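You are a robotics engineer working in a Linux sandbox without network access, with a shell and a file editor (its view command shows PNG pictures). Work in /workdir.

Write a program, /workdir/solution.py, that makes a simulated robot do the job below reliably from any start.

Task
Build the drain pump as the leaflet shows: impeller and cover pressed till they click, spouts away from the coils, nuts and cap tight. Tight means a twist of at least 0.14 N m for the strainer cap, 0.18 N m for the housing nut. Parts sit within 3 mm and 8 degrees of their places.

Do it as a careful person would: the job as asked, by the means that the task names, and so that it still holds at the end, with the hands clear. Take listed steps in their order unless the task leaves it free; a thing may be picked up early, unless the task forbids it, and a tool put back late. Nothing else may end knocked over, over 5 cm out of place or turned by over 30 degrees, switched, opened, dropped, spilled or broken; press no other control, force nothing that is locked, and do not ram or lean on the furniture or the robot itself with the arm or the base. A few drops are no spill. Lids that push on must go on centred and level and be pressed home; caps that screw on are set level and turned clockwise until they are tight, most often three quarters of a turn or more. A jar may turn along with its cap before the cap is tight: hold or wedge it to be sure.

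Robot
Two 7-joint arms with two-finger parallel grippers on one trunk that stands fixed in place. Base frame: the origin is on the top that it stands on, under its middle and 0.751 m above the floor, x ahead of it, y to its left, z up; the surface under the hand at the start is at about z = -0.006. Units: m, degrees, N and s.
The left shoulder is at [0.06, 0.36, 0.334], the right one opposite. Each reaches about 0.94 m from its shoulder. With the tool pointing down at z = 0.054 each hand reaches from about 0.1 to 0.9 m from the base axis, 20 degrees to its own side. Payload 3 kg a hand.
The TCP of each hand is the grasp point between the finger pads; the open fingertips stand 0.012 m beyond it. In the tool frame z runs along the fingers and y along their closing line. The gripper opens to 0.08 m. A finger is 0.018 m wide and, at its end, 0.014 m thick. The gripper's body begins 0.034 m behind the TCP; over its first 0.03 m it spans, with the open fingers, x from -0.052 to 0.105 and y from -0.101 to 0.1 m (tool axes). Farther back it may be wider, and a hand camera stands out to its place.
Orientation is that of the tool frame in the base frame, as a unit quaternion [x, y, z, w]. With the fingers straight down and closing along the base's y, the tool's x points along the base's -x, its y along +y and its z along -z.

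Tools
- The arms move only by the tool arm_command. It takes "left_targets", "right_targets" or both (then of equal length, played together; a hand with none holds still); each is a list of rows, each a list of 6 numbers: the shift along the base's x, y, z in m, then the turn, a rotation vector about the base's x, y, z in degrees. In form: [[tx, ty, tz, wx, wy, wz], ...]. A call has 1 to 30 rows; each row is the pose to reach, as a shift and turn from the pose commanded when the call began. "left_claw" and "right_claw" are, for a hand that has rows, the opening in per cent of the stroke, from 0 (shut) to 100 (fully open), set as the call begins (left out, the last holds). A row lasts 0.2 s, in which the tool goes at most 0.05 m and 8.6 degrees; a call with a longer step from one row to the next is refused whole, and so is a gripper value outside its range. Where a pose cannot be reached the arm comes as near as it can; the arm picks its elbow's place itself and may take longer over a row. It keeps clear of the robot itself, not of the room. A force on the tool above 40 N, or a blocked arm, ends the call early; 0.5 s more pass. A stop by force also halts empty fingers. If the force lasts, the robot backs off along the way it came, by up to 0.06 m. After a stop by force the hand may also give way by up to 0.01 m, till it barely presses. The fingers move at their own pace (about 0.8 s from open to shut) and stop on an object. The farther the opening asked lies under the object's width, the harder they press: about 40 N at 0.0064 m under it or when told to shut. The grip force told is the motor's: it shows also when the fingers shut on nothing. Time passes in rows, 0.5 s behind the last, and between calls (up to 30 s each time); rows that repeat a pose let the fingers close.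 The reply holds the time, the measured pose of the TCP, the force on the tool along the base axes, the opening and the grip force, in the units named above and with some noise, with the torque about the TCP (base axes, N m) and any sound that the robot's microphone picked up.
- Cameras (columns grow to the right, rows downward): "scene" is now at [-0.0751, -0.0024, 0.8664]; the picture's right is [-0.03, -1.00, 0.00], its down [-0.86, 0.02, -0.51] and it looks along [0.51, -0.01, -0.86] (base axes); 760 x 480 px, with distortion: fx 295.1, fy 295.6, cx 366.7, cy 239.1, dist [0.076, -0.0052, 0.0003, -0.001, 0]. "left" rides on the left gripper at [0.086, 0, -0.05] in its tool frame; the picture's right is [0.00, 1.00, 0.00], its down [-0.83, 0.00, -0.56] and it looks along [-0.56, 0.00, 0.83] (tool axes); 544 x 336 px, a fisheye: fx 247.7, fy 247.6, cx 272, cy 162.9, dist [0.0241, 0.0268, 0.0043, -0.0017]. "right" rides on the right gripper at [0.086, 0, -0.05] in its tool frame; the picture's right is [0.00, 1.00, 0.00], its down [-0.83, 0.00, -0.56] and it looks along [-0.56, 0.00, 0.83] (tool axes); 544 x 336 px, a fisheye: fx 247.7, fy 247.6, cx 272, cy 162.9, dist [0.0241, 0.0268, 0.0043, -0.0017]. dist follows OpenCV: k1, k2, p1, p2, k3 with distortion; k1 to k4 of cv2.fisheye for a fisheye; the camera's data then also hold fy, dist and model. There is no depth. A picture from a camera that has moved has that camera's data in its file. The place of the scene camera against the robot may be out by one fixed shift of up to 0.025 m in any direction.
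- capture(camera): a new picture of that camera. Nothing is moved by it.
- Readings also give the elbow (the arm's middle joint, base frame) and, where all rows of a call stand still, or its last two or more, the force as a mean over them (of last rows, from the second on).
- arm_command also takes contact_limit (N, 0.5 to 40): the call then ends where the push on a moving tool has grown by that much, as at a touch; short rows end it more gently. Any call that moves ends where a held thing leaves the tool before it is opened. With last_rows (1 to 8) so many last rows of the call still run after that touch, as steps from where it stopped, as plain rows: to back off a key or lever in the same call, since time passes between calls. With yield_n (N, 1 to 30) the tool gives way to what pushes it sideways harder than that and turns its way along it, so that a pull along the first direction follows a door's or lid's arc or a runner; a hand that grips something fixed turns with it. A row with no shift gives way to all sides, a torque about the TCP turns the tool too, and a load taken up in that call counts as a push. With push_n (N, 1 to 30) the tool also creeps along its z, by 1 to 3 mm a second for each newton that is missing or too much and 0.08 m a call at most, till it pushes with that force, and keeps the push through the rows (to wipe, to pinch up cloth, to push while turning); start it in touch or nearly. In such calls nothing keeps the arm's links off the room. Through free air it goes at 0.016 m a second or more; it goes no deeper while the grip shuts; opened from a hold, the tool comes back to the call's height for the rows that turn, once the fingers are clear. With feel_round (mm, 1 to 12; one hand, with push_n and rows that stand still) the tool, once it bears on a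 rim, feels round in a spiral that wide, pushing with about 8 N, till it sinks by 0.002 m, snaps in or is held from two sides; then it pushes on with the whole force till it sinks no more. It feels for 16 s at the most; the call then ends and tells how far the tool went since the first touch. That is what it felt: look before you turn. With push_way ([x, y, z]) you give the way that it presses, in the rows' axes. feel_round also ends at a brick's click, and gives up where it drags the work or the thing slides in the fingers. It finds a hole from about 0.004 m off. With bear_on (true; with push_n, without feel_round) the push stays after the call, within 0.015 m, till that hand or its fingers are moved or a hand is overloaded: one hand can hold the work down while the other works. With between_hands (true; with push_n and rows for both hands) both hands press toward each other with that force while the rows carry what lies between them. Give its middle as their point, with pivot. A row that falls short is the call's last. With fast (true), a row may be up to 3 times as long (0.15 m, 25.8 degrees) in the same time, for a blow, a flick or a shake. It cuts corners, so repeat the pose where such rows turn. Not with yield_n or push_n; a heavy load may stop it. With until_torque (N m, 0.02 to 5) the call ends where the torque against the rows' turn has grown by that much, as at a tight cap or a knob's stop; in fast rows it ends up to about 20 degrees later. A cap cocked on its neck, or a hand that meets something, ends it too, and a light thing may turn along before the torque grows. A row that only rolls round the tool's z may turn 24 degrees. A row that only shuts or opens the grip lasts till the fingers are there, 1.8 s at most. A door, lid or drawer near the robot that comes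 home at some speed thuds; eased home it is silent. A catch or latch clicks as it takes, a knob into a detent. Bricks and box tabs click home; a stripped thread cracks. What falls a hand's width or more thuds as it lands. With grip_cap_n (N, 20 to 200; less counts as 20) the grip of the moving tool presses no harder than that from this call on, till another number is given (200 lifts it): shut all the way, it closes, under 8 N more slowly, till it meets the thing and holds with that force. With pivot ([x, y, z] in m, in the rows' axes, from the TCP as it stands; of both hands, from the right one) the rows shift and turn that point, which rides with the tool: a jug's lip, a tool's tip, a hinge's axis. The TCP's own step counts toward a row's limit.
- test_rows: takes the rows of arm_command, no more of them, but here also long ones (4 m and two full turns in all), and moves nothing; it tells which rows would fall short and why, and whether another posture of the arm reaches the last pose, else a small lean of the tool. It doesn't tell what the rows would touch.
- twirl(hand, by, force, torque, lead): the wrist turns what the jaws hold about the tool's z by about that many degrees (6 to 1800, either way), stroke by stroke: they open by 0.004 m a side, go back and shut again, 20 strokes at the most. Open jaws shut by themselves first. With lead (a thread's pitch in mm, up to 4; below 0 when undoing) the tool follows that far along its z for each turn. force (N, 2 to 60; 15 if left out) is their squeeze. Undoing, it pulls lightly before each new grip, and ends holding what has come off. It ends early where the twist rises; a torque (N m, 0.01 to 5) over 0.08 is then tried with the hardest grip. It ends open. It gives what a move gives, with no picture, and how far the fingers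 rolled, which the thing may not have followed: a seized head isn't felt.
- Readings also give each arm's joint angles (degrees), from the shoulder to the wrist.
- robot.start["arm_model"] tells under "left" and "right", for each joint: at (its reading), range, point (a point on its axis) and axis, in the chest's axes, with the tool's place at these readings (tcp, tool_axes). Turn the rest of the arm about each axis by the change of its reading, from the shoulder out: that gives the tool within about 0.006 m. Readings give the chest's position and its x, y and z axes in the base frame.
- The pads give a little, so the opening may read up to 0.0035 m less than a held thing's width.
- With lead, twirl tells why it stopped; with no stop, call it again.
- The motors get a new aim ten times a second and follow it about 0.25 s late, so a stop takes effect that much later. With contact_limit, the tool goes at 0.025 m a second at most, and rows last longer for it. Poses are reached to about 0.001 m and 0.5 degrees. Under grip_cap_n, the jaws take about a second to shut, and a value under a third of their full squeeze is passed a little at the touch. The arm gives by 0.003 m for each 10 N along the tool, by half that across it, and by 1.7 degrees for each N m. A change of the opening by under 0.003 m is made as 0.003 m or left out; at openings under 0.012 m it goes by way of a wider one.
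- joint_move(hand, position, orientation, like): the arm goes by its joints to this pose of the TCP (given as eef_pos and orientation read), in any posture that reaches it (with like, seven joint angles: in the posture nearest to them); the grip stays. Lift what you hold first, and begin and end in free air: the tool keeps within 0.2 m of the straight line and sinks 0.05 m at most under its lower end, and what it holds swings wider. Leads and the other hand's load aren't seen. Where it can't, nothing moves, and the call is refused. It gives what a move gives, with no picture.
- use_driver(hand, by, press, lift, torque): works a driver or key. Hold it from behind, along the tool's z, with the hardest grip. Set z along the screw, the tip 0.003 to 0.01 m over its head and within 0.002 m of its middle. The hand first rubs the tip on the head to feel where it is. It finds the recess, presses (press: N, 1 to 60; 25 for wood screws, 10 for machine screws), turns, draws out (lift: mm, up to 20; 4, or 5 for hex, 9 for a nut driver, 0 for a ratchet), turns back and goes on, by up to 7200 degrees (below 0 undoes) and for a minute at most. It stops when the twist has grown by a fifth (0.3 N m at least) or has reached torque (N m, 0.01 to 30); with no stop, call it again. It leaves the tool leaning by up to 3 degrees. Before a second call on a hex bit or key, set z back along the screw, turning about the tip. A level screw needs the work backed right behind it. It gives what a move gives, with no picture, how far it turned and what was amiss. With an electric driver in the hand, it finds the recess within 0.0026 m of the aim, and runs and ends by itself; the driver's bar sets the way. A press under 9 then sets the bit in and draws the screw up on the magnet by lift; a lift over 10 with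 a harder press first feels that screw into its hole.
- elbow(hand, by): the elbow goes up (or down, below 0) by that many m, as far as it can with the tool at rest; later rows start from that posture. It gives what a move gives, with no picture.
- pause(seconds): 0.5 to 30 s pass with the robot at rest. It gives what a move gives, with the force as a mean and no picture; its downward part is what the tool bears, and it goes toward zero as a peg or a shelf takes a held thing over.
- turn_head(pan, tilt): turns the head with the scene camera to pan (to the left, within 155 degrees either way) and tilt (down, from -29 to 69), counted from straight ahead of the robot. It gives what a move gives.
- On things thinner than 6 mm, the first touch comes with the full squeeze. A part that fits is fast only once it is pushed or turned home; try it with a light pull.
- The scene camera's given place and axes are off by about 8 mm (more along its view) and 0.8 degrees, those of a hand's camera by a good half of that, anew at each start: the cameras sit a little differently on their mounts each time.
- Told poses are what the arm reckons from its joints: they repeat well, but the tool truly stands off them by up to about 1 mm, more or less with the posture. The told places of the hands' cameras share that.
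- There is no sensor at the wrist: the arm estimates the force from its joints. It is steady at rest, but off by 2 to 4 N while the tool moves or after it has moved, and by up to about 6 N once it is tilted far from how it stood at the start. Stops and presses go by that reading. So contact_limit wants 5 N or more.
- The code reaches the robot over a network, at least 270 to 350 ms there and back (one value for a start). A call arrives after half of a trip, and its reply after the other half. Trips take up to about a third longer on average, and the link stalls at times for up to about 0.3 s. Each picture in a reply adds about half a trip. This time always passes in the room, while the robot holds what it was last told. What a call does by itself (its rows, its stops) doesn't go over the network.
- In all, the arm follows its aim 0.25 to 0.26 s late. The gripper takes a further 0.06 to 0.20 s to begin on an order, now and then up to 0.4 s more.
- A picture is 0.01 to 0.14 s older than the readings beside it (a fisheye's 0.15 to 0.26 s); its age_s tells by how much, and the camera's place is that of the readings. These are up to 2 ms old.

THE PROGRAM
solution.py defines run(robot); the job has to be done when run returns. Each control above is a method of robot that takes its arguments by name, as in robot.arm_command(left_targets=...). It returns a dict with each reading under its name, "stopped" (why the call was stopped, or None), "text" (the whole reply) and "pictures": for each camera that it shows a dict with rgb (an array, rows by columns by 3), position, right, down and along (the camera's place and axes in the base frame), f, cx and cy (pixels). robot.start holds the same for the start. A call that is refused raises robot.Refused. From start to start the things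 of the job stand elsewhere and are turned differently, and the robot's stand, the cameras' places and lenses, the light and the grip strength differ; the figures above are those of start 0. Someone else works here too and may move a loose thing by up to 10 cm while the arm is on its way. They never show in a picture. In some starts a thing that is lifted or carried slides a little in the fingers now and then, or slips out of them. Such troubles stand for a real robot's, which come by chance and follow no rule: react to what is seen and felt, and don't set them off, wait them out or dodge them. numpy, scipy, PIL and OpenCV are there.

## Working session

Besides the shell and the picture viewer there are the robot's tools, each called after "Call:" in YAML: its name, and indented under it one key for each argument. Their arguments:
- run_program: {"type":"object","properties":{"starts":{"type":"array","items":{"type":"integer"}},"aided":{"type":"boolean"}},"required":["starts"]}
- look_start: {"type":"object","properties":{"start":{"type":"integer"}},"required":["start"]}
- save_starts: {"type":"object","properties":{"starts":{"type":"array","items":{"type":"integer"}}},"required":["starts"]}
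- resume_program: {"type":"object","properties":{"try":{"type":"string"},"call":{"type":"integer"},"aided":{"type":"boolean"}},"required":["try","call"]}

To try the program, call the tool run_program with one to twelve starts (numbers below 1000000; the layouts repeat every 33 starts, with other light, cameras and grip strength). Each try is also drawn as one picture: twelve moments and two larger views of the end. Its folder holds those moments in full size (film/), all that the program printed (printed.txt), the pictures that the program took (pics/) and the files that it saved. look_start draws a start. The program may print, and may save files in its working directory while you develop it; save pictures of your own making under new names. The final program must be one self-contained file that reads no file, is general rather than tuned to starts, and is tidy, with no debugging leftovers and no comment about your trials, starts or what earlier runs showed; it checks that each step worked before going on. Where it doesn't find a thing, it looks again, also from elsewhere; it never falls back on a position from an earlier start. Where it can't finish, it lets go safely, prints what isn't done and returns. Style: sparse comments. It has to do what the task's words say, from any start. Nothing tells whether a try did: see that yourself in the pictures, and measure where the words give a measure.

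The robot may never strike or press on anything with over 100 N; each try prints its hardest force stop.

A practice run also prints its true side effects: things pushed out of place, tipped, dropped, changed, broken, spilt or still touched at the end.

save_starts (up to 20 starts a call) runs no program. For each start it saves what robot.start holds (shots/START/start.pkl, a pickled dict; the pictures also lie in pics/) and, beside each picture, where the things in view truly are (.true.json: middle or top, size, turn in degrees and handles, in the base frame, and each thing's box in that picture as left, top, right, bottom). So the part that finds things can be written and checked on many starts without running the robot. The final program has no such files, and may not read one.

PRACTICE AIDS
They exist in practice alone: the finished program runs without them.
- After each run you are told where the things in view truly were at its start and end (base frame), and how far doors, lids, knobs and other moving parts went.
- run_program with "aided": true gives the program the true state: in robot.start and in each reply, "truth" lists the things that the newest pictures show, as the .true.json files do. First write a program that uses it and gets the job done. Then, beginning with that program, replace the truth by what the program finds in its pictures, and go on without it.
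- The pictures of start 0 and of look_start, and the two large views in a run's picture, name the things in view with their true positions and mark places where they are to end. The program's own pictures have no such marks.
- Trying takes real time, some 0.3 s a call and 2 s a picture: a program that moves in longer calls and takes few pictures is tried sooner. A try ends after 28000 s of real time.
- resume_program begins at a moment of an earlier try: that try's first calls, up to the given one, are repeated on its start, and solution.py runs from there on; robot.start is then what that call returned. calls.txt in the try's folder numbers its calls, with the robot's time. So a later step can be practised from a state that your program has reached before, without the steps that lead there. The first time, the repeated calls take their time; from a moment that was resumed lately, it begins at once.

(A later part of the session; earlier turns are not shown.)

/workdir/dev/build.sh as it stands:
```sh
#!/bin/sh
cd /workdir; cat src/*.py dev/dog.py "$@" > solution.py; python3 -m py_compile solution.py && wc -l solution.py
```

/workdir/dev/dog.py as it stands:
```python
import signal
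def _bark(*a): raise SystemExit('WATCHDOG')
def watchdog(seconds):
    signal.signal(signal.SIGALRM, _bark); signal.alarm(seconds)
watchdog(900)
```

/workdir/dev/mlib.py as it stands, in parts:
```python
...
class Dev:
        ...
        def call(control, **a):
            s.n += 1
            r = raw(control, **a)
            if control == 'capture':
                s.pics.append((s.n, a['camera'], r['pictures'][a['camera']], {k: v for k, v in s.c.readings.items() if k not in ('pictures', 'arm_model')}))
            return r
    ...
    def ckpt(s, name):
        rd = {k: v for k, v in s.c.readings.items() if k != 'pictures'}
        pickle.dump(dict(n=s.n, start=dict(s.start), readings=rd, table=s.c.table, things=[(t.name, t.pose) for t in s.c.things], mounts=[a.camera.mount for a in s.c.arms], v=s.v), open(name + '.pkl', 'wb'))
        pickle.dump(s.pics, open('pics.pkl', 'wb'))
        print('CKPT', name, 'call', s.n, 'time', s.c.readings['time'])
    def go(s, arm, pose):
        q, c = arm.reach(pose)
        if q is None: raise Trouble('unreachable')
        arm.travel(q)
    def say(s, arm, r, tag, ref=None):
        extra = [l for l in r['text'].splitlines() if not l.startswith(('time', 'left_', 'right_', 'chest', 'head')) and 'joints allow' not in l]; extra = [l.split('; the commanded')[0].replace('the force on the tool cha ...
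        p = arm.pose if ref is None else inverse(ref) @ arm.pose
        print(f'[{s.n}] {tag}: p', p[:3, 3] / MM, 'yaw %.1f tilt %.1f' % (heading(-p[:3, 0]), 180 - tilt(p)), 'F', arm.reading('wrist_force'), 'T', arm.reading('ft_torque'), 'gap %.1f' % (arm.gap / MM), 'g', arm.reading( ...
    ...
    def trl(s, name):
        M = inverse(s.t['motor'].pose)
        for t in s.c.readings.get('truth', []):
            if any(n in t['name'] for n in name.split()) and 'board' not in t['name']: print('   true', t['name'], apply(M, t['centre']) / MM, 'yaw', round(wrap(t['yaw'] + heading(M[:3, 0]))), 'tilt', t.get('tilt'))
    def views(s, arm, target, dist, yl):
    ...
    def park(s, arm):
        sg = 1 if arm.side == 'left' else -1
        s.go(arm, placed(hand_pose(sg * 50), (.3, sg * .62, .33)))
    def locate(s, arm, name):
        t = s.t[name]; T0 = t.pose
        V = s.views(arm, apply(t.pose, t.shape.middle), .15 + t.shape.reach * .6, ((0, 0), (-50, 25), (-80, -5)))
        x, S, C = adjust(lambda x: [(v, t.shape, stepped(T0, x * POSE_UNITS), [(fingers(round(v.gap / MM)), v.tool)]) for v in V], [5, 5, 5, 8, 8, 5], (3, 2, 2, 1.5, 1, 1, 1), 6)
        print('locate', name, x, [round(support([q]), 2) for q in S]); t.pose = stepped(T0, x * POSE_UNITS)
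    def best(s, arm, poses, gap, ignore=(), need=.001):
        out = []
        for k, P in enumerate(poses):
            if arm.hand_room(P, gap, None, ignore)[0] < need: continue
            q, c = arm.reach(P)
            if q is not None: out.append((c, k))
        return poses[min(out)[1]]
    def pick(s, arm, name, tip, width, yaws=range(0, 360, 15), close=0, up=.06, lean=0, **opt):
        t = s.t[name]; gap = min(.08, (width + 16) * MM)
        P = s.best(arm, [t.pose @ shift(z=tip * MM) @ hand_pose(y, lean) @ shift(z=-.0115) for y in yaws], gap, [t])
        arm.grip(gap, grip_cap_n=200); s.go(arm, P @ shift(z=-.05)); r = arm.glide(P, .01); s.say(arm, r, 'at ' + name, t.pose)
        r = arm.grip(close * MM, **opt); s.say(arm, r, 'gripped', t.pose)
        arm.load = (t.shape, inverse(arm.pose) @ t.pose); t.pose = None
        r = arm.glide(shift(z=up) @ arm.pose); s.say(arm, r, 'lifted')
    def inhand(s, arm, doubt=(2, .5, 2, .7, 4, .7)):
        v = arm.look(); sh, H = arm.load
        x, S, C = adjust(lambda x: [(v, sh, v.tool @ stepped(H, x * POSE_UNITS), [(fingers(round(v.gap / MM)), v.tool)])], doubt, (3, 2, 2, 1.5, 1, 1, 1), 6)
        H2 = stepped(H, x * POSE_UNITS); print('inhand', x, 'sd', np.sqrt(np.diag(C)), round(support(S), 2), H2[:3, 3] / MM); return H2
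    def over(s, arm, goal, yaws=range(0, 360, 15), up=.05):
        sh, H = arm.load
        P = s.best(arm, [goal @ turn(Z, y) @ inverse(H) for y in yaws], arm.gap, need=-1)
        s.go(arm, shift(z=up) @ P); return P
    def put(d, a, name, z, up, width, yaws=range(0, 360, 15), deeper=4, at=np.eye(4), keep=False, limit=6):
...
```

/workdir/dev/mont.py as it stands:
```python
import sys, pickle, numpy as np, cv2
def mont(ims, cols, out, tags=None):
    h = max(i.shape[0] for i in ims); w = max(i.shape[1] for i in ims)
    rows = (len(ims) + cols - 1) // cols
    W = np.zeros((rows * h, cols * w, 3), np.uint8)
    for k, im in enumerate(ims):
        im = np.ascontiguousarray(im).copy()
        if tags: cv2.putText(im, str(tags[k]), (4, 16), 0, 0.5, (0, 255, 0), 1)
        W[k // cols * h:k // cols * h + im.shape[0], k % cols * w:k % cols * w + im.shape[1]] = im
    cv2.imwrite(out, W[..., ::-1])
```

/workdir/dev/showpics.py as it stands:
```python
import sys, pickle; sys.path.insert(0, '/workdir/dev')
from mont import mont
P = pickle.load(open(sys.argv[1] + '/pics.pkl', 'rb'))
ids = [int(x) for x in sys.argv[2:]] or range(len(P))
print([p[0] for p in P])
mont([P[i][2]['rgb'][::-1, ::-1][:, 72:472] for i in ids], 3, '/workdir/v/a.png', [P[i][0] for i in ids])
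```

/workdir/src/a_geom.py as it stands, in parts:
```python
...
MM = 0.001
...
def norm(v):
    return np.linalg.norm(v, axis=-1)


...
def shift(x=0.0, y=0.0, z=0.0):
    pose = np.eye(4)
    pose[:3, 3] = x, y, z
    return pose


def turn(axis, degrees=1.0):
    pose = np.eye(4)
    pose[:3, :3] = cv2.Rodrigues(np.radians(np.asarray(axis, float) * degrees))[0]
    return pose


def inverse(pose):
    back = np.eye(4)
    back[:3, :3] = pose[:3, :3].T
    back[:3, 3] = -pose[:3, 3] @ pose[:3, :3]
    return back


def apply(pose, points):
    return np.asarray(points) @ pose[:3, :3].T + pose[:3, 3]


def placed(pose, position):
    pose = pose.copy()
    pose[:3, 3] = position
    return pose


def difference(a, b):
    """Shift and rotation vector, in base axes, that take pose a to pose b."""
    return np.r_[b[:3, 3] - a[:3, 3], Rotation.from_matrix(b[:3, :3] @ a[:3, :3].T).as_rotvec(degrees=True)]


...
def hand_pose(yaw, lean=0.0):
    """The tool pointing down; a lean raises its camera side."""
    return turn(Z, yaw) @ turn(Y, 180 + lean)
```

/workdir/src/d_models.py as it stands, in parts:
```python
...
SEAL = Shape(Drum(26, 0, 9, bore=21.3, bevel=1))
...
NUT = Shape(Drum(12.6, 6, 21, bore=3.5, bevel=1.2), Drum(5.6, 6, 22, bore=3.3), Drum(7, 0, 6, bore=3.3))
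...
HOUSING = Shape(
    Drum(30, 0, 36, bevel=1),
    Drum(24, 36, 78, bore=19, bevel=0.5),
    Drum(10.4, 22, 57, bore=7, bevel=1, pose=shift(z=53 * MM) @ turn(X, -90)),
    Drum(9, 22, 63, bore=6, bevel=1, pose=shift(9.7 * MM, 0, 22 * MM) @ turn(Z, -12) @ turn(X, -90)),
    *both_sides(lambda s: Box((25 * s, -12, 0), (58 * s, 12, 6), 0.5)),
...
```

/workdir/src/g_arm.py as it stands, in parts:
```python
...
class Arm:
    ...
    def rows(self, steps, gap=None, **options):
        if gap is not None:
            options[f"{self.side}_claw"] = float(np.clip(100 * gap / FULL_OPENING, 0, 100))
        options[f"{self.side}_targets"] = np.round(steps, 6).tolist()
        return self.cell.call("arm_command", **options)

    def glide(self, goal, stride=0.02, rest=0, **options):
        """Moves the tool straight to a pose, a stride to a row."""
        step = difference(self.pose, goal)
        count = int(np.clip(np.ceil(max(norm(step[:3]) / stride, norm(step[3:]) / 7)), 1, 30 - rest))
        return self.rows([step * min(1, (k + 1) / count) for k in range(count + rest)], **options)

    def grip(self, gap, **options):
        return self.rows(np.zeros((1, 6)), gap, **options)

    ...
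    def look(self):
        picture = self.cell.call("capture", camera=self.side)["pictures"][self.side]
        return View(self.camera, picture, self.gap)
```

View /workdir/v/a.png

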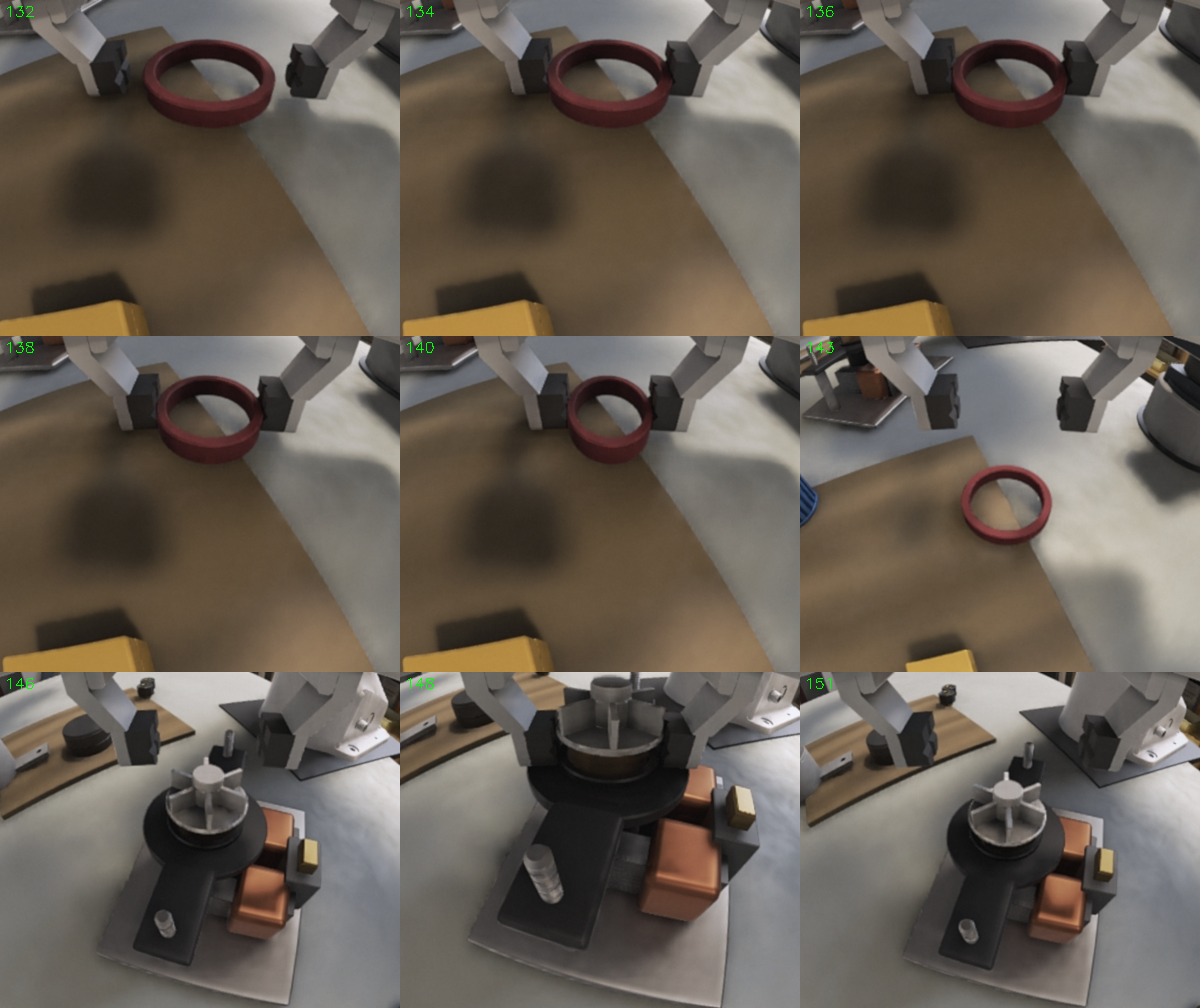

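```bash
cd /workdir && cat > dev/m3.py <<'E'
def run(robot):
    d = Dev(robot, '/workdir/dev/c4.pkl'); a = d.L; M = d.v['motor_left']; t = d.t['seal']
    P = d.best(a, [t.pose @ shift(z=(4.5 + 11.5) * MM) @ hand_pose(y) @ shift(y=22.7 * MM) for y in range(0, 360, 15)], .02, [t])
    a.grip(.02); d.go(a, P @ shift(z=-.05)); a.glide(P, .01); a.look()
    r = a.grip(0); d.say(a, r, 'g', t.pose); a.look()
    a.load = (t.shape, inverse(a.pose) @ t.pose); t.pose = None
    r = a.glide(shift(z=.06) @ a.pose, .01); d.say(a, r, 'lifted')
    H = d.inhand(a, (2, 2, 2, 4, 4, .1)); a.load = (SEAL, H)
    P = d.over(a, M @ shift(z=.0885), up=.02); H = d.inhand(a, (2, 2, 2, 4, 4, .1)); d.trl('seal')
    r = a.glide(shift(z=-.002) @ P, .004, contact_limit=6); d.say(a, r, 'down', M); print('   part', (inverse(M) @ a.pose @ H)[:3, 3] / MM)
    a.look(); d.trl('seal'); a.load = None
    r = a.grip(.016); d.say(a, r, 'open', M); a.look(); d.trl('seal')
    r = a.glide(shift(z=.04) @ a.pose); a.look(); d.trl('seal'); t.pose = M @ shift(z=.06)
    d.ckpt('c5')
E
dev/build.sh dev/mlib.py dev/m3.py
```

```text
947 solution.py
```

Call:
resume_program:
  try: "runs/011_start24"
  call: 128
  aided: true

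```text
start 24: the program ran to its end; ended at 232 s after 17 calls; force stops 0; side effects: none; picture: runs/014_start24/film.png
truly, at the start (base frame, m): pump motor middle [0.286, -0.199, 0.037], turned -129.0 degrees; magnet rotor middle [0.423, 0.193, 0.03], turned -109.0 degrees; brass bearing middle [0.172, 0.083, 0.003], turned -73.0 degrees; red pump seal middle [0.211, 0.024, 0.01], turned 84.0 degrees; pump housing middle [0.477, -0.394, 0.044], turned 3.0 degrees; blue strainer middle [0.353, -0.023, 0.03], turned -162.0 degrees; white impeller middle [0.448, -0.031, 0.014], turned 158.0 degrees; strainer cap middle [0.35, -0.412, 0.02], turned -88.0 degrees; housing nut middle [0.252, -0.514, 0.016], turned -88.0 degrees; housing nut middle [0.237, -0.562, 0.008], turned -61.0 degrees; yellow terminal cover middle [0.269, 0.103, 0.014], turned 178.0 degrees; pump leaflet middle [0.653, -0.142, 0.13], turned -83.0 degrees; housing board middle [0.361, -0.458, 0.001], turned -80.0 degrees; rotor board middle [0.329, 0.051, 0.007], turned -88.0 degrees
truly, at the end (base frame, m): pump motor middle [0.286, -0.199, 0.037], turned -129.0 degrees; brass bearing middle [0.295, -0.207, 0.063], turned -70.0 degrees; red pump seal middle [0.296, -0.207, 0.063], turned 79.0 degrees; pump housing middle [0.477, -0.394, 0.044], turned 3.0 degrees; blue strainer middle [0.353, -0.023, 0.03], turned -162.0 degrees; white impeller middle [0.296, -0.207, 0.081], turned 126.0 degrees; strainer cap middle [0.35, -0.412, 0.02], turned -88.0 degrees; housing nut middle [0.252, -0.514, 0.016], turned -88.0 degrees; housing nut middle [0.237, -0.562, 0.008], turned -61.0 degrees; yellow terminal cover middle [0.269, 0.103, 0.014], turned 178.0 degrees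; housing board middle [0.361, -0.458, 0.001], turned -80.0 degrees; rotor board middle [0.329, 0.051, 0.007], turned -88.0 degrees; pump leaflet middle [0.653, -0.142, 0.13], turned -83.0 degrees
[133] g: p [-15.98 -15.51  16.34] yaw 135.1 tilt 0.4 F [-0.1 -1.1  1.1] T [-0.14  0.23  0.12] gap 5.3 g 29.6 []
[135] lifted: p [224.9   7.3  80.6] yaw -140.8 tilt 0.6 F [ 0.7 -0.6 -0.7] T [-0.06  0.34 -0.09] gap 5.3 g 29.7 []
inhand [-0.86 -0.57 -0.38  0.33 -0.22  0.  ] sd [0.27 0.14 0.22 0.32 0.3  0.1 ] 0.83 [ -0.6  -22.85  15.95]
inhand [ 0.1   0.13 -0.09 -0.34  0.01 -0.  ] sd [0.3  0.17 0.25 0.35 0.31 0.1 ] 0.79 [ -0.5  -22.72  15.86]
   true red pump seal [ -0.08   0.31 113.  ] yaw -149 tilt 0
[140] down: p [  5.72  22.48 104.77] yaw -15.0 tilt 0.8 F [-0.2 -0.7  0.6] T [-0.12  0.25  0.08] gap 5.3 g 29.4 ['stopped in row 6 (left hand): touch']
   part [ 0.17  0.53 88.78]
   true red pump seal [-0.08  0.31 93.  ] yaw -149 tilt 0
[142] open: p [  5.86  22.46 105.17] yaw -15.0 tilt 0.8 F [ 0.1 -1.2  2.2] T [-0.04  0.26  0.  ] gap 16.1 g 0.1 []
   true red pump seal [-0.08  0.31 66.  ] yaw -152 tilt 3
   true red pump seal [-0.08  0.31 66.  ] yaw -152 tilt 3
CKPT c5 call 145 time 230.9
```

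```bash
cd /workdir && python3 dev/showpics.py runs/014_start24 1 2 3 4 5 6
```

```text
[132, 134, 136, 139, 141, 143, 145]
```

View /workdir/v/a.png

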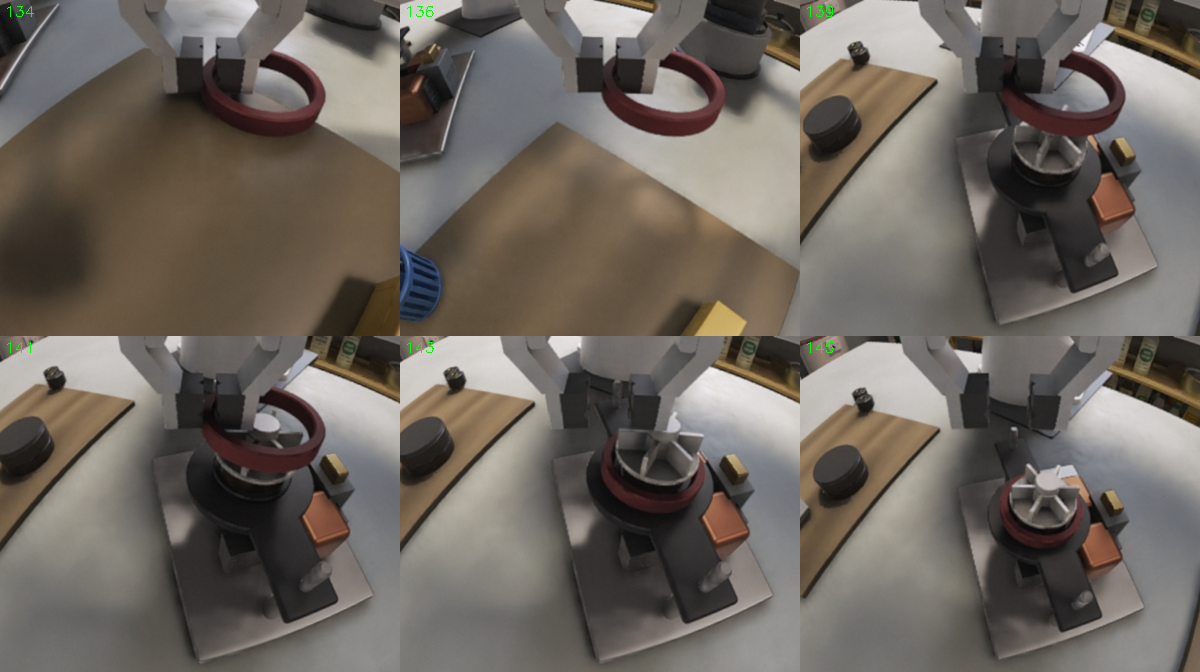

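```bash
cd /workdir && cp runs/014_start24/c5.pkl dev/ && cat >> dev/mlib.py <<'E'
    def stage(d, a, name, xy, width, yaws=range(0, 360, 15)):
        sh, H = a.load
        P = d.over(a, shift(*xy, d.c.table), yaws, up=.04); r = a.glide(shift(z=-.002) @ P, .004, contact_limit=6); d.say(a, r, 'staged'); d.t[name].pose = a.pose @ H; a.load = None
        a.grip(min(.08, (width + 14) * MM)); a.glide(a.pose @ shift(z=-.05))
E
cat > dev/m3.py <<'E'
def run(robot):
    d = Dev(robot, '/workdir/dev/c5.pkl'); a = d.L; M = d.v['motor_left']
    P = placed(a.pose, apply(M, (0, 0, .0615 + .0115))); a.grip(.064); a.glide(shift(z=.05) @ P); a.glide(P, .01)
    for k in range(2):
        r = a.grip(.051); d.say(a, r, 'nudge', M); a.grip(.064); a.look(); d.trl('seal impeller')
        if not k: a.glide(P @ turn(Z, 90))
    a.glide(shift(z=.06) @ a.pose)
    d.park(a); a = d.R
    d.pick(a, 'housing', 60, 48, yaws=(90, 270), lean=0, up=.1); a.load = (HOUSING, d.inhand(a, (2, .5, 2, 2, 4, 4))); d.stage(a, 'housing', (.47, -.16), 48)
    d.pick(a, 'nut1', 10, 25, lean=25); a.load = (NUT, d.inhand(a)); d.stage(a, 'nut1', (.16, .0), 25)
    d.pick(a, 'nut2', 10, 25, lean=25); a.load = (NUT, d.inhand(a)); d.stage(a, 'nut2', (.42, .2), 25)
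    d.park(a); a = d.L
    d.locate(a, 'housing'); d.locate(a, 'nut1'); d.locate(a, 'nut2')
    d.pick(a, 'housing', 60, 48, yaws=(90, 270), lean=0, up=.12); a.load = (HOUSING, d.inhand(a, (2, .5, 2, 2, 4, 4)))
    d.ckpt('c6')
    d.put(a, 'housing', 60, 45, 48, yaws=(0,)); d.trl('seal impeller')
    d.ckpt('c7')
E
dev/build.sh dev/mlib.py dev/m3.py
```

```text
954 solution.py
```

Call:
resume_program:
  try: "runs/014_start24"
  call: 145
  aided: true

```text
start 24: the program ran to its end; ended at 373 s after 76 calls; force stops 0; side effects: none; picture: runs/015_start24/film.png
truly, at the start (base frame, m): pump motor middle [0.286, -0.199, 0.037], turned -129.0 degrees; magnet rotor middle [0.423, 0.193, 0.03], turned -109.0 degrees; brass bearing middle [0.172, 0.083, 0.003], turned -73.0 degrees; red pump seal middle [0.211, 0.024, 0.01], turned 84.0 degrees; pump housing middle [0.477, -0.394, 0.044], turned 3.0 degrees; blue strainer middle [0.353, -0.023, 0.03], turned -162.0 degrees; white impeller middle [0.448, -0.031, 0.014], turned 158.0 degrees; strainer cap middle [0.35, -0.412, 0.02], turned -88.0 degrees; housing nut middle [0.252, -0.514, 0.016], turned -88.0 degrees; housing nut middle [0.237, -0.562, 0.008], turned -61.0 degrees; yellow terminal cover middle [0.269, 0.103, 0.014], turned 178.0 degrees; pump leaflet middle [0.653, -0.142, 0.13], turned -83.0 degrees; housing board middle [0.361, -0.458, 0.001], turned -80.0 degrees; rotor board middle [0.329, 0.051, 0.007], turned -88.0 degrees
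truly, at the end (base frame, m): pump motor middle [0.286, -0.199, 0.037], turned -129.0 degrees; pump housing middle [0.308, -0.218, 0.096], turned -129.0 degrees; blue strainer middle [0.353, -0.023, 0.03], turned -162.0 degrees; strainer cap middle [0.35, -0.412, 0.02], turned -88.0 degrees; housing nut middle [0.161, 0.0, 0.008], turned 16.0 degrees; housing nut middle [0.421, 0.2, 0.008], turned 75.0 degrees; yellow terminal cover middle [0.269, 0.103, 0.014], turned 178.0 degrees; rotor board middle [0.329, 0.051, 0.007], turned -88.0 degrees; housing board middle [0.361, -0.458, 0.001], turned -80.0 degrees; pump leaflet middle [0.653, -0.142, 0.13], turned -83.0 degrees
7.0 tilt 25.1 F [-0.9 -1.2 -2.3] T [0.24 0.04 0.09] gap 25.2 g 30.5 []
inhand [-0.2   0.06  0.46  0.09 -1.    0.04] sd [0.61 0.18 0.5  0.59 1.4  0.68] 0.51 [-4.13 -0.08 21.51]
[176] staged: p [162.2   5.6  19.1] yaw 75.4 tilt 26.1 F [-0.7 -0.9 -0.8] T [ 0.08 -0.05  0.32] gap 25.2 g 29.6 ['stopped in row 11 (right hand): touch']
[182] at nut2: p [ 1.99  3.63 20.74] yaw 60.3 tilt 25.0 F [-0.1 -0.5  0.9] T [0.17 0.04 0.06] gap 42.3 g 0.1 []
[183] gripped: p [ 1.94  3.76 20.34] yaw 60.3 tilt 24.9 F [ 0.2 -1.8  1.4] T [ 0.19 -0.02  0.05] gap 25.2 g 29.4 []
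[184] lifted: p [ 241.2 -562.2   77.2] yaw -0.9 tilt 23.9 F [ 0.9 -1.7 -1. ] T [0.17 0.13 0.03] gap 25.2 g 29.7 []
inhand [ 0.28  0.13 -0.73  0.05  0.32  0.02] sd [0.63 0.19 0.56 0.6  1.46 0.68] 0.53 [-4.46 -0.08 19.5 ]
[188] staged: p [417.9 203.6  17.4] yaw 135.5 tilt 24.4 F [-0.4 -0.9  5.6] T [0.12 0.01 0.31] gap 25.2 g 29.8 []
locate housing [-0.09  0.51 -0.98  0.25  0.07 -0.85] [0.58, 0.58, 0.58]
view -50 25 unreachable
locate nut1 [ 0.4  -0.43 -1.12 -0.21 -0.95 -0.  ] [0.74, 0.74]
locate nut2 [ 0.31 -0.57 -1.03 -0.6  -0.33 -0.  ] [0.76, 0.73, 0.79]
[211] at housing: p [ 0.11 -0.11 71.41] yaw -90.0 tilt 0.3 F [-0.9 -1.3 -1.3] T [0.04 0.26 0.09] gap 63.7 g 0.1 []
[212] gripped: p [ 0.11 -0.11 71.41] yaw -90.0 tilt 0.3 F [-0.8 -1.4 -1.2] T [0.05 0.22 0.08] gap 47.9 g 30.1 []
[213] lifted: p [ 469.8 -159.8  188.8] yaw -45.8 tilt 0.3 F [-0.7 -1.  -1.8] T [ 0.08  0.17 -0.11] gap 47.9 g 29.6 []
inhand [-0.05  0.04 -0.28  0.27 -0.05  0.25] sd [0.1  0.07 0.12 0.07 0.09 0.08] 0.59 [-0.22  0.26 71.13]
CKPT c6 call 214 time 359.9
inhand [-0.04  0.31 -0.13 -0.06 -0.15 -0.16] sd [0.1  0.08 0.12 0.08 0.09 0.08] 0.6 [-0.25  0.31 70.99]
   true pump housing [  0.29  17.33 144.  ] yaw 0 tilt 0
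   true housing nut [-395.04 -158.68   11.  ] yaw -156 tilt 0
[217] down: p [  0.04   0.08 140.9 ] yaw -89.6 tilt 0.2 F [ 1.  -0.5  1.2] T [-0.11  0.38 -0.15] gap 47.9 g 30.3 ['stopped in row 12 (left hand): touch']
   part [ 0.2   0.04 69.77]
   true pump housing [  0.29  17.33 108.  ] yaw 0 tilt 0
   true housing nut [-395.04 -158.68   11.  ] yaw -156 tilt 0
[219] open: p [  0.04   0.08 140.8 ] yaw -89.6 tilt 0.6 F [ 1.1 -0.5  0.3] T [-0.1   0.37 -0.06] gap 58.1 g 0.1 []
   true pump housing [ 0.92 16.55 99.  ] yaw 0 tilt 0
   true housing nut [ -75.99 -234.88   11.  ] yaw 145 tilt 0
   true housing nut [-395.04 -158.68   11.  ] yaw -156 tilt 0
   true red pump seal [ 0.55 -0.47 66.  ] yaw -152 tilt 3
CKPT c7 call 221 time 372.0
```

```bash
cd /workdir && cat runs/015_start24/printed.txt | tr -s ' ' | cut -c1-220 | head -22; python3 dev/showpics.py runs/015_start24 1 3 4 -3 -2 -1
```

```text
[149] nudge: p [-0.34 -0.08 73.3 ] yaw -15.0 tilt 0.8 F [-2.1 0.1 2.4] T [0.09 0.34 0.09] gap 51.8 g 6.1 []
 true red pump seal [ 0.55 -0.47 66. ] yaw -153 tilt 3
 true white impeller [-0.08 0.31 83. ] yaw -105 tilt 0
[153] nudge: p [ 0.83 0.23 73.4 ] yaw -105.2 tilt 0.3 F [ 0.6 -1.8 3.8] T [-0.16 0.39 0.1 ] gap 51.8 g 2.8 []
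 true red pump seal [ 0.55 -0.47 66. ] yaw -152 tilt 3
 true white impeller [-0.08 0.31 83. ] yaw -105 tilt 0
[160] at housing: p [ 0.36 -0.24 71.49] yaw 89.9 tilt 0.1 F [ 0.5 -1.6 1.2] T [0.24 0.06 0.15] gap 64.0 g 0.0 []
[161] gripped: p [ 0.15 -0.52 71.36] yaw 89.9 tilt 0.4 F [ 1.4 -0.8 0.2] T [0.21 0.18 0.05] gap 47.9 g 30.1 []
[162] lifted: p [ 481.5 -411.4 176.1] yaw 93.8 tilt 5.7 F [ 0.1 -1.9 -0.5] T [0.38 0.1 0.03] gap 47.9 g 29.9 []
inhand [-0.39 0.28 -0.95 -0.21 -0.25 0.05] sd [0.1 0.07 0.14 0.08 0.11 0.1 ] 0.71 [-0.62 0.84 70.42]
[165] staged: p [ 470.5 -160.7 68.5] yaw 135.0 tilt 0.6 F [ 0.7 -0.2 0.4] T [ 0.15 -0.03 0.06] gap 47.9 g 29.6 ['stopped in row 11 (right hand): touch']
[170] at nut1: p [ 2.53 4.66 20.63] yaw 59.9 tilt 25.1 F [ 0.4 -2.3 0.1] T [ 0.21 0.09 -0.04] gap 40.9 g 0.1 []
[171] gripped: p [ 2.63 4.66 20.74] yaw 60.1 tilt 25.0 F [ 0.5 -2. -0.6] T [0.16 0.17 0.06] gap 25.2 g 30.4 []
[172] lifted: p [ 257.8 -516.2 87.3] yaw -27.0 tilt 25.1 F [-0.9 -1.2 -2.3] T [0.24 0.04 0.09] gap 25.2 g 30.5 []
inhand [-0.2 0.06 0.46 0.09 -1. 0.04] sd [0.61 0.18 0.5 0.59 1.4 0.68] 0.51 [-4.13 -0.08 21.51]
[176] staged: p [162.2 5.6 19.1] yaw 75.4 tilt 26.1 F [-0.7 -0.9 -0.8] T [ 0.08 -0.05 0.32] gap 25.2 g 29.6 ['stopped in row 11 (right hand): touch']
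[182] at nut2: p [ 1.99 3.63 20.74] yaw 60.3 tilt 25.0 F [-0.1 -0.5 0.9] T [0.17 0.04 0.06] gap 42.3 g 0.1 []
[183] gripped: p [ 1.94 3.76 20.34] yaw 60.3 tilt 24.9 F [ 0.2 -1.8 1.4] T [ 0.19 -0.02 0.05] gap 25.2 g 29.4 []
[184] lifted: p [ 241.2 -562.2 77.2] yaw -0.9 tilt 23.9 F [ 0.9 -1.7 -1. ] T [0.17 0.13 0.03] gap 25.2 g 29.7 []
inhand [ 0.28 0.13 -0.73 0.05 0.32 0.02] sd [0.63 0.19 0.56 0.6 1.46 0.68] 0.53 [-4.46 -0.08 19.5 ]
[188] staged: p [417.9 203.6 17.4] yaw 135.5 tilt 24.4 F [-0.4 -0.9 5.6] T [0.12 0.01 0.31] gap 25.2 g 29.8 []
locate housing [-0.09 0.51 -0.98 0.25 0.07 -0.85] [0.58, 0.58, 0.58]
[151, 155, 163, 173, 185, 194, 196, 198, 200, 202, 204, 206, 208, 214, 216, 218, 221]
```

View /workdir/v/a.png

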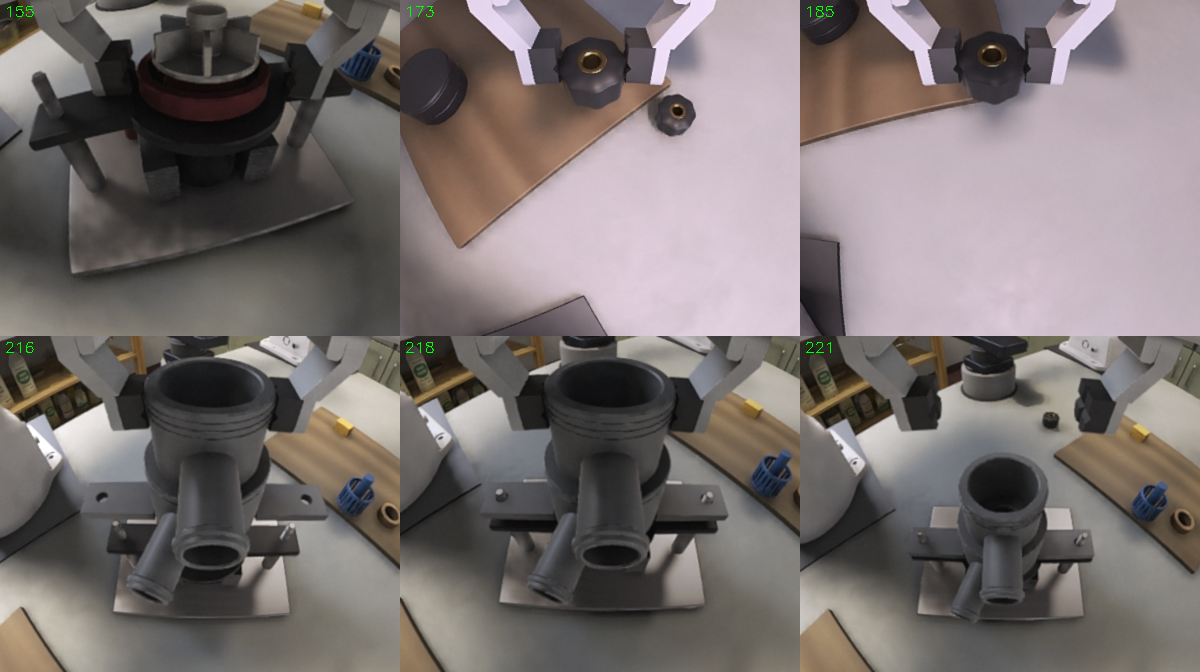

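```bash
cd /workdir && cp runs/015_start24/c[67].pkl dev/ && cat > dev/m3.py <<'E'
def run(robot):
    d = Dev(robot, '/workdir/dev/c7.pkl'); a = d.L; M = d.v['motor_left']; d.t['housing'].pose = M @ shift(z=.06)
    d.pick(a, 'nut2', 13.5, 25, up=.12); H = d.inhand(a); a.load = (NUT, H)
    P = d.best(a, [M @ shift(-.062, 0, .08 + .025) @ hand_pose(y) for y in (30, 210)], .025, need=-1)
    G = placed(P @ H, apply(M, (-.062, 0, .08))); P = G @ inverse(H)
    d.go(a, shift(z=.06) @ P); a.glide(shift(z=.008) @ P, .01); d.inhand(a); d.trl('nut')
    r = a.glide(shift(z=-.016) @ P, .004, contact_limit=6); d.say(a, r, 'down', M); print('   part', (inverse(M) @ a.pose @ H)[:3, 3] / MM); a.look(); d.trl('nut'); a.load = None
    d.ckpt('c8')
    for k in range(14):
        r = a.rows([[0, 0, 0, 0, 0, -8 * (i + 1)] for i in range(8)], push_n=4, until_torque=.3); d.say(a, r, 'turn', M)
        if r['stopped']: break
        r = a.grip(.034)
        r = a.rows([[0, 0, 0, 0, 0, 64 / 3 * (i + 1)] for i in range(3)])
        r = a.grip(0); d.say(a, r, 'regrip', M); a.look(); d.trl('nut')
    d.ckpt('c9')
E
dev/build.sh dev/mlib.py dev/m3.py
```

```text
952 solution.py
```

Call:
resume_program:
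  try: "runs/015_start24"
  call: 221
  aided: true

```text
start 24: the program ran to its end; ended at 415 s after 27 calls; force stops 1, the hardest at 40 N; side effects: dp nut1 is still touched; dp housing is still touched; picture: runs/016_start24/film.png
truly, at the start (base frame, m): pump motor middle [0.286, -0.199, 0.037], turned -129.0 degrees; magnet rotor middle [0.423, 0.193, 0.03], turned -109.0 degrees; brass bearing middle [0.172, 0.083, 0.003], turned -73.0 degrees; red pump seal middle [0.211, 0.024, 0.01], turned 84.0 degrees; pump housing middle [0.477, -0.394, 0.044], turned 3.0 degrees; blue strainer middle [0.353, -0.023, 0.03], turned -162.0 degrees; white impeller middle [0.448, -0.031, 0.014], turned 158.0 degrees; strainer cap middle [0.35, -0.412, 0.02], turned -88.0 degrees; housing nut middle [0.252, -0.514, 0.016], turned -88.0 degrees; housing nut middle [0.237, -0.562, 0.008], turned -61.0 degrees; yellow terminal cover middle [0.269, 0.103, 0.014], turned 178.0 degrees; pump leaflet middle [0.653, -0.142, 0.13], turned -83.0 degrees; housing board middle [0.361, -0.458, 0.001], turned -80.0 degrees; rotor board middle [0.329, 0.051, 0.007], turned -88.0 degrees
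truly, at the end (base frame, m): pump motor middle [0.284, -0.197, 0.037], turned -134.0 degrees; pump housing middle [0.304, -0.218, 0.096], turned -134.0 degrees; blue strainer middle [0.353, -0.023, 0.03], turned -162.0 degrees; strainer cap middle [0.35, -0.412, 0.02], turned -88.0 degrees; housing nut middle [0.161, 0.0, 0.008], turned 16.0 degrees; housing nut middle [0.336, -0.161, 0.08], turned -138.0 degrees; yellow terminal cover middle [0.269, 0.103, 0.014], turned 178.0 degrees; rotor board middle [0.329, 0.051, 0.007], turned -88.0 degrees; pump leaflet middle [0.653, -0.142, 0.13], turned -83.0 degrees; housing board middle [0.361, -0.458, 0.001], turned -80.0 degrees
[224] at nut2: p [-0.68 -1.12 25.02] yaw 165.3 tilt 0.3 F [-1.  -1.1 -0.5] T [ 0.06  0.18 -0.07] gap 40.9 g 0.1 []
[225] gripped: p [-0.06 -0.34 24.83] yaw 164.9 tilt 0.3 F [-1.  -0.7 -0.9] T [ 0.02  0.13 -0.1 ] gap 24.5 g 30.2 []
[226] lifted: p [421.6 199.4 142.2] yaw -120.0 tilt 0.6 F [-0.6 -1.9 -1.3] T [ 0.02  0.09 -0.06] gap 24.5 g 30.0 []
inhand [ 1.16  0.24 -1.6   0.17 -0.14 -0.  ] sd [0.55 0.18 0.35 0.55 0.77 0.7 ] 0.63 [ 1.27 -0.07 23.23]
inhand [-0.    0.   -0.05  0.07  0.07 -0.  ] sd [0.66 0.2  0.38 0.56 0.85 0.7 ] 0.56 [ 1.27 -0.06 23.18]
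   true housing nut [ -75.99 -234.88   11.  ] yaw 145 tilt 0
   true housing nut [-61.15   1.04  98.  ] yaw -135 tilt 1
[231] down: p [-61.35   0.79 104.  ] yaw 30.2 tilt 0.1 F [-1.3 -1.2 -0.1] T [0.13 0.14 0.18] gap 24.5 g 29.5 ['stopped in row 4 (left hand): touch']
   part [-62.45   0.11  80.77]
   true housing nut [ -75.99 -234.88   11.  ] yaw 145 tilt 0
   true housing nut [-61.15   1.04  91.  ] yaw -135 tilt 1
CKPT c8 call 232 time 388.8
[233] turn: p [-61.81   0.25  96.6 ] yaw -34.2 tilt 0.2 F [0.4 3.2 2.6] T [-0.09  0.12  0.06] gap 24.5 g 29.5 []
[236] regrip: p [-61.13   0.68  95.7 ] yaw 30.3 tilt 0.4 F [-0.8 -0.7  0.5] T [ 0.    0.25 -0.01] gap 24.8 g 29.6 []
   true housing nut [ -75.99 -234.88   11.  ] yaw 145 tilt 0
   true housing nut [-61.92   0.41  83.  ] yaw 161 tilt 0
[238] turn: p [-61.2   -0.02  95.3 ] yaw -33.6 tilt 0.3 F [-4.6  1.   3.9] T [-0.13  0.09  0.05] gap 24.8 g 29.9 []
[241] regrip: p [-61.65   0.37  94.3 ] yaw 30.1 tilt 0.2 F [ 0.6 -1.8  0.6] T [ 0.04  0.25 -0.05] gap 25.2 g 29.7 []
   true housing nut [ -75.99 -234.88   11.  ] yaw 145 tilt 0
   true housing nut [-61.92   0.41  83.  ] yaw 98 tilt 0
[243] turn: p [-61.7   -0.05  94.1 ] yaw -33.8 tilt 0.3 F [-1.5  0.8  3.3] T [ 0.06  0.23 -0.1 ] gap 24.8 g 29.8 []
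[246] regrip: p [-62.36   0.44  93.49] yaw -11.2 tilt 0.5 F [-1.4  0.9  0.1] T [-0.05  0.1  -0.03] gap 24.8 g 30.2 ['stops so far: 1, the hardest at 40 N']
   true housing nut [ -75.99 -234.88   11.  ] yaw 145 tilt 0
   true housing nut [-61.92   0.41  83.  ] yaw 34 tilt 0
[248] turn: p [-61.42   2.76  93.39] yaw -54.2 tilt 1.0 F [ 0.4 -3.8  0. ] T [-0.06  0.18  0.06] gap 24.8 g 30.2 ['stops so far: 1, the hardest at 40 N', 'stopped in row 7 (left hand): the torque grew by the amount asked']
CKPT c9 call 248 time 414.6
```

```bash
cd /workdir && cat runs/016_start24/printed.txt | tr -s ' ' | grep -v '234.88' | cut -c1-250 | head -42
```

```text
[224] at nut2: p [-0.68 -1.12 25.02] yaw 165.3 tilt 0.3 F [-1. -1.1 -0.5] T [ 0.06 0.18 -0.07] gap 40.9 g 0.1 []
[225] gripped: p [-0.06 -0.34 24.83] yaw 164.9 tilt 0.3 F [-1. -0.7 -0.9] T [ 0.02 0.13 -0.1 ] gap 24.5 g 30.2 []
[226] lifted: p [421.6 199.4 142.2] yaw -120.0 tilt 0.6 F [-0.6 -1.9 -1.3] T [ 0.02 0.09 -0.06] gap 24.5 g 30.0 []
inhand [ 1.16 0.24 -1.6 0.17 -0.14 -0. ] sd [0.55 0.18 0.35 0.55 0.77 0.7 ] 0.63 [ 1.27 -0.07 23.23]
inhand [-0. 0. -0.05 0.07 0.07 -0. ] sd [0.66 0.2 0.38 0.56 0.85 0.7 ] 0.56 [ 1.27 -0.06 23.18]
 true housing nut [-61.15 1.04 98. ] yaw -135 tilt 1
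[231] down: p [-61.35 0.79 104. ] yaw 30.2 tilt 0.1 F [-1.3 -1.2 -0.1] T [0.13 0.14 0.18] gap 24.5 g 29.5 ['stopped in row 4 (left hand): touch']
 part [-62.45 0.11 80.77]
 true housing nut [-61.15 1.04 91. ] yaw -135 tilt 1
CKPT c8 call 232 time 388.8
[233] turn: p [-61.81 0.25 96.6 ] yaw -34.2 tilt 0.2 F [0.4 3.2 2.6] T [-0.09 0.12 0.06] gap 24.5 g 29.5 []
[236] regrip: p [-61.13 0.68 95.7 ] yaw 30.3 tilt 0.4 F [-0.8 -0.7 0.5] T [ 0. 0.25 -0.01] gap 24.8 g 29.6 []
 true housing nut [-61.92 0.41 83. ] yaw 161 tilt 0
[238] turn: p [-61.2 -0.02 95.3 ] yaw -33.6 tilt 0.3 F [-4.6 1. 3.9] T [-0.13 0.09 0.05] gap 24.8 g 29.9 []
[241] regrip: p [-61.65 0.37 94.3 ] yaw 30.1 tilt 0.2 F [ 0.6 -1.8 0.6] T [ 0.04 0.25 -0.05] gap 25.2 g 29.7 []
 true housing nut [-61.92 0.41 83. ] yaw 98 tilt 0
[243] turn: p [-61.7 -0.05 94.1 ] yaw -33.8 tilt 0.3 F [-1.5 0.8 3.3] T [ 0.06 0.23 -0.1 ] gap 24.8 g 29.8 []
[246] regrip: p [-62.36 0.44 93.49] yaw -11.2 tilt 0.5 F [-1.4 0.9 0.1] T [-0.05 0.1 -0.03] gap 24.8 g 30.2 ['stops so far: 1, the hardest at 40 N']
 true housing nut [-61.92 0.41 83. ] yaw 34 tilt 0
[248] turn: p [-61.42 2.76 93.39] yaw -54.2 tilt 1.0 F [ 0.4 -3.8 0. ] T [-0.06 0.18 0.06] gap 24.8 g 30.2 ['stops so far: 1, the hardest at 40 N', 'stopped in row 7 (left hand): the torque grew by the amount asked']
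CKPT c9 call 248 time 414.6
```

```bash
cd /workdir && python3 - <<'E'
p='dev/mlib.py'; s=open(p).read()
s=s.replace("""        for t in s.c.readings.get('truth', []):
            if any(""","""        for t in s.c.readings.get('truth', []):
            if norm(apply(M, t['centre'])[:2]) < .1 and any(""")
open(p,'w').write(s)
E
cat > dev/m3.py <<'E'
def run(robot):
    d = Dev(robot, '/workdir/dev/c7.pkl'); a = d.L; M = d.v['motor_left']; d.t['housing'].pose = M @ shift(z=.06)
    d.pick(a, 'nut2', 14, 25, up=.12); H = d.inhand(a); a.load = (NUT, H)
    P = M @ shift(-.062, 0, .08 + .025) @ hand_pose(212)
    G = placed(P @ H, apply(M, (-.062, 0, .08))); P = G @ inverse(H)
    d.go(a, shift(z=.06) @ P); a.glide(shift(z=.004) @ P, .01); d.inhand(a); d.trl('nut')
    r = a.glide(shift(z=-.016) @ P, .004, contact_limit=6); d.say(a, r, 'down', M); print('   part', (inverse(M) @ a.pose @ H)[:3, 3] / MM); a.look(); d.trl('nut'); a.load = None
    r = a.rows(np.zeros((2, 6)), push_n=6, feel_round=3); d.say(a, r, 'feel', M); a.look(); d.trl('nut motor')
    d.ckpt('c8')
    P = a.pose
    for k in range(30):
        r = d.c.call('twirl', hand='left', by=64, force=20, torque=.25, lead=1); d.say(a, r, 'twirl', M)
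        if r['stopped']: break
        a.look(); d.trl('nut' + ' motor' * (k % 5 == 0))
        if abs(difference(P, a.pose)[5]) < 50: break
        r = a.glide(P)
        if r['stopped']: d.say(a, r, 'back', M); break
    d.trl('motor')
    d.ckpt('c9')
E
dev/build.sh dev/mlib.py dev/m3.py
```

```text
956 solution.py
```

Call:
resume_program:
  try: "runs/015_start24"
  call: 221
  aided: true

```text
start 24: the program ran to its end; ended at 443 s after 14 calls; force stops 0; side effects: none; picture: runs/017_start24/film.png
truly, at the start (base frame, m): pump motor middle [0.286, -0.199, 0.037], turned -129.0 degrees; magnet rotor middle [0.423, 0.193, 0.03], turned -109.0 degrees; brass bearing middle [0.172, 0.083, 0.003], turned -73.0 degrees; red pump seal middle [0.211, 0.024, 0.01], turned 84.0 degrees; pump housing middle [0.477, -0.394, 0.044], turned 3.0 degrees; blue strainer middle [0.353, -0.023, 0.03], turned -162.0 degrees; white impeller middle [0.448, -0.031, 0.014], turned 158.0 degrees; strainer cap middle [0.35, -0.412, 0.02], turned -88.0 degrees; housing nut middle [0.252, -0.514, 0.016], turned -88.0 degrees; housing nut middle [0.237, -0.562, 0.008], turned -61.0 degrees; yellow terminal cover middle [0.269, 0.103, 0.014], turned 178.0 degrees; pump leaflet middle [0.653, -0.142, 0.13], turned -83.0 degrees; housing board middle [0.361, -0.458, 0.001], turned -80.0 degrees; rotor board middle [0.329, 0.051, 0.007], turned -88.0 degrees
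truly, at the end (base frame, m): pump motor middle [0.29, -0.209, 0.037], turned -126.0 degrees; pump housing middle [0.314, -0.228, 0.096], turned -127.0 degrees; blue strainer middle [0.353, -0.023, 0.03], turned -162.0 degrees; strainer cap middle [0.35, -0.412, 0.02], turned -88.0 degrees; housing nut middle [0.161, 0.0, 0.008], turned 16.0 degrees; housing nut middle [0.423, -0.332, 0.01], turned 92.0 degrees; yellow terminal cover middle [0.269, 0.103, 0.014], turned 178.0 degrees; rotor board middle [0.329, 0.051, 0.007], turned -88.0 degrees; pump leaflet middle [0.653, -0.142, 0.13], turned -83.0 degrees; housing board middle [0.361, -0.458, 0.001], turned -80.0 degrees
[224] at nut2: p [ 0.27 -0.05 25.63] yaw 164.6 tilt 0.2 F [-1.3 -0.8 -0.4] T [ 0.06  0.08 -0.08] gap 40.9 g 0.0 []
[225] gripped: p [ 0.06  0.   25.53] yaw 164.6 tilt 0.2 F [-1.4 -1.1  0.5] T [-0.04  0.09  0.03] gap 24.5 g 29.5 []
[226] lifted: p [420.3 200.7 142.3] yaw -120.2 tilt 0.5 F [-0.7 -1.6 -1.2] T [-0.13 -0.03 -0.1 ] gap 24.5 g 29.7 []
inhand [ 1.09  0.01 -1.73 -0.07 -0.22  0.  ] sd [0.55 0.18 0.34 0.55 0.77 0.7 ] 0.66 [ 1.14  0.03 23.81]
inhand [ 0.2   0.09  0.23  0.22  1.17 -0.  ] sd [0.52 0.18 0.33 0.55 0.82 0.7 ] 0.67 [ 1.34  0.13 24.04]
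   true housing nut [-63.48  -0.85  94.  ] yaw 46 tilt 1
[231] down: p [-62.88  -0.34 105.1 ] yaw -148.2 tilt 0.1 F [-0.8 -0.4 -1. ] T [-0.05  0.12 -0.02] gap 24.5 g 29.5 ['stopped in row 3 (left hand): touch']
   part [-61.85   0.24  81.29]
   true housing nut [-62.7   -0.22  91.  ] yaw 46 tilt 1
[233] feel: p [-62.14  -0.92  97.3 ] yaw -147.9 tilt 0.2 F [-0.6 -0.2  1. ] T [-0.25  0.2   0.09] gap 24.5 g 30.1 ['the left tool went since the first touch: [-0.0001, 0.0002, 0.0]', 'stopped in row 2 (left hand): it sank and bears again, or is held from two sides']
   true pump motor [ -0.78 -13.13  40.  ] yaw 0 tilt 0
   true housing nut [-62.07  -1.    83.  ] yaw 47 tilt 0
CKPT c8 call 234 time 395.3
[235] twirl: p [-62.97  -1.33 101.7 ] yaw -125.3 tilt 1.0 F [-0.5 -0.7 -0.5] T [0.1  0.14 0.03] gap 0.3 g 0.1 ['fingers rolled: 0.0', 'strokes: 0', 'stopped: the grip shut on nothing']
   true pump motor [ 5.25 -3.1  40.  ] yaw 3 tilt 0
CKPT c9 call 235 time 442.8
```

```bash
cd /workdir && cat runs/017_start24/printed.txt | tr -s ' ' | cut -c1-330 | head -18 | tail -15
```

```text
[225] gripped: p [ 0.06 0. 25.53] yaw 164.6 tilt 0.2 F [-1.4 -1.1 0.5] T [-0.04 0.09 0.03] gap 24.5 g 29.5 []
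[226] lifted: p [420.3 200.7 142.3] yaw -120.2 tilt 0.5 F [-0.7 -1.6 -1.2] T [-0.13 -0.03 -0.1 ] gap 24.5 g 29.7 []
inhand [ 1.09 0.01 -1.73 -0.07 -0.22 0. ] sd [0.55 0.18 0.34 0.55 0.77 0.7 ] 0.66 [ 1.14 0.03 23.81]
inhand [ 0.2 0.09 0.23 0.22 1.17 -0. ] sd [0.52 0.18 0.33 0.55 0.82 0.7 ] 0.67 [ 1.34 0.13 24.04]
 true housing nut [-63.48 -0.85 94. ] yaw 46 tilt 1
[231] down: p [-62.88 -0.34 105.1 ] yaw -148.2 tilt 0.1 F [-0.8 -0.4 -1. ] T [-0.05 0.12 -0.02] gap 24.5 g 29.5 ['stopped in row 3 (left hand): touch']
 part [-61.85 0.24 81.29]
 true housing nut [-62.7 -0.22 91. ] yaw 46 tilt 1
[233] feel: p [-62.14 -0.92 97.3 ] yaw -147.9 tilt 0.2 F [-0.6 -0.2 1. ] T [-0.25 0.2 0.09] gap 24.5 g 30.1 ['the left tool went since the first touch: [-0.0001, 0.0002, 0.0]', 'stopped in row 2 (left hand): it sank and bears again, or is held from two sides']
 true pump motor [ -0.78 -13.13 40. ] yaw 0 tilt 0
 true housing nut [-62.07 -1. 83. ] yaw 47 tilt 0
CKPT c8 call 234 time 395.3
[235] twirl: p [-62.97 -1.33 101.7 ] yaw -125.3 tilt 1.0 F [-0.5 -0.7 -0.5] T [0.1 0.14 0.03] gap 0.3 g 0.1 ['fingers rolled: 0.0', 'strokes: 0', 'stopped: the grip shut on nothing']
 true pump motor [ 5.25 -3.1 40. ] yaw 3 tilt 0
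CKPT c9 call 235 time 442.8
```

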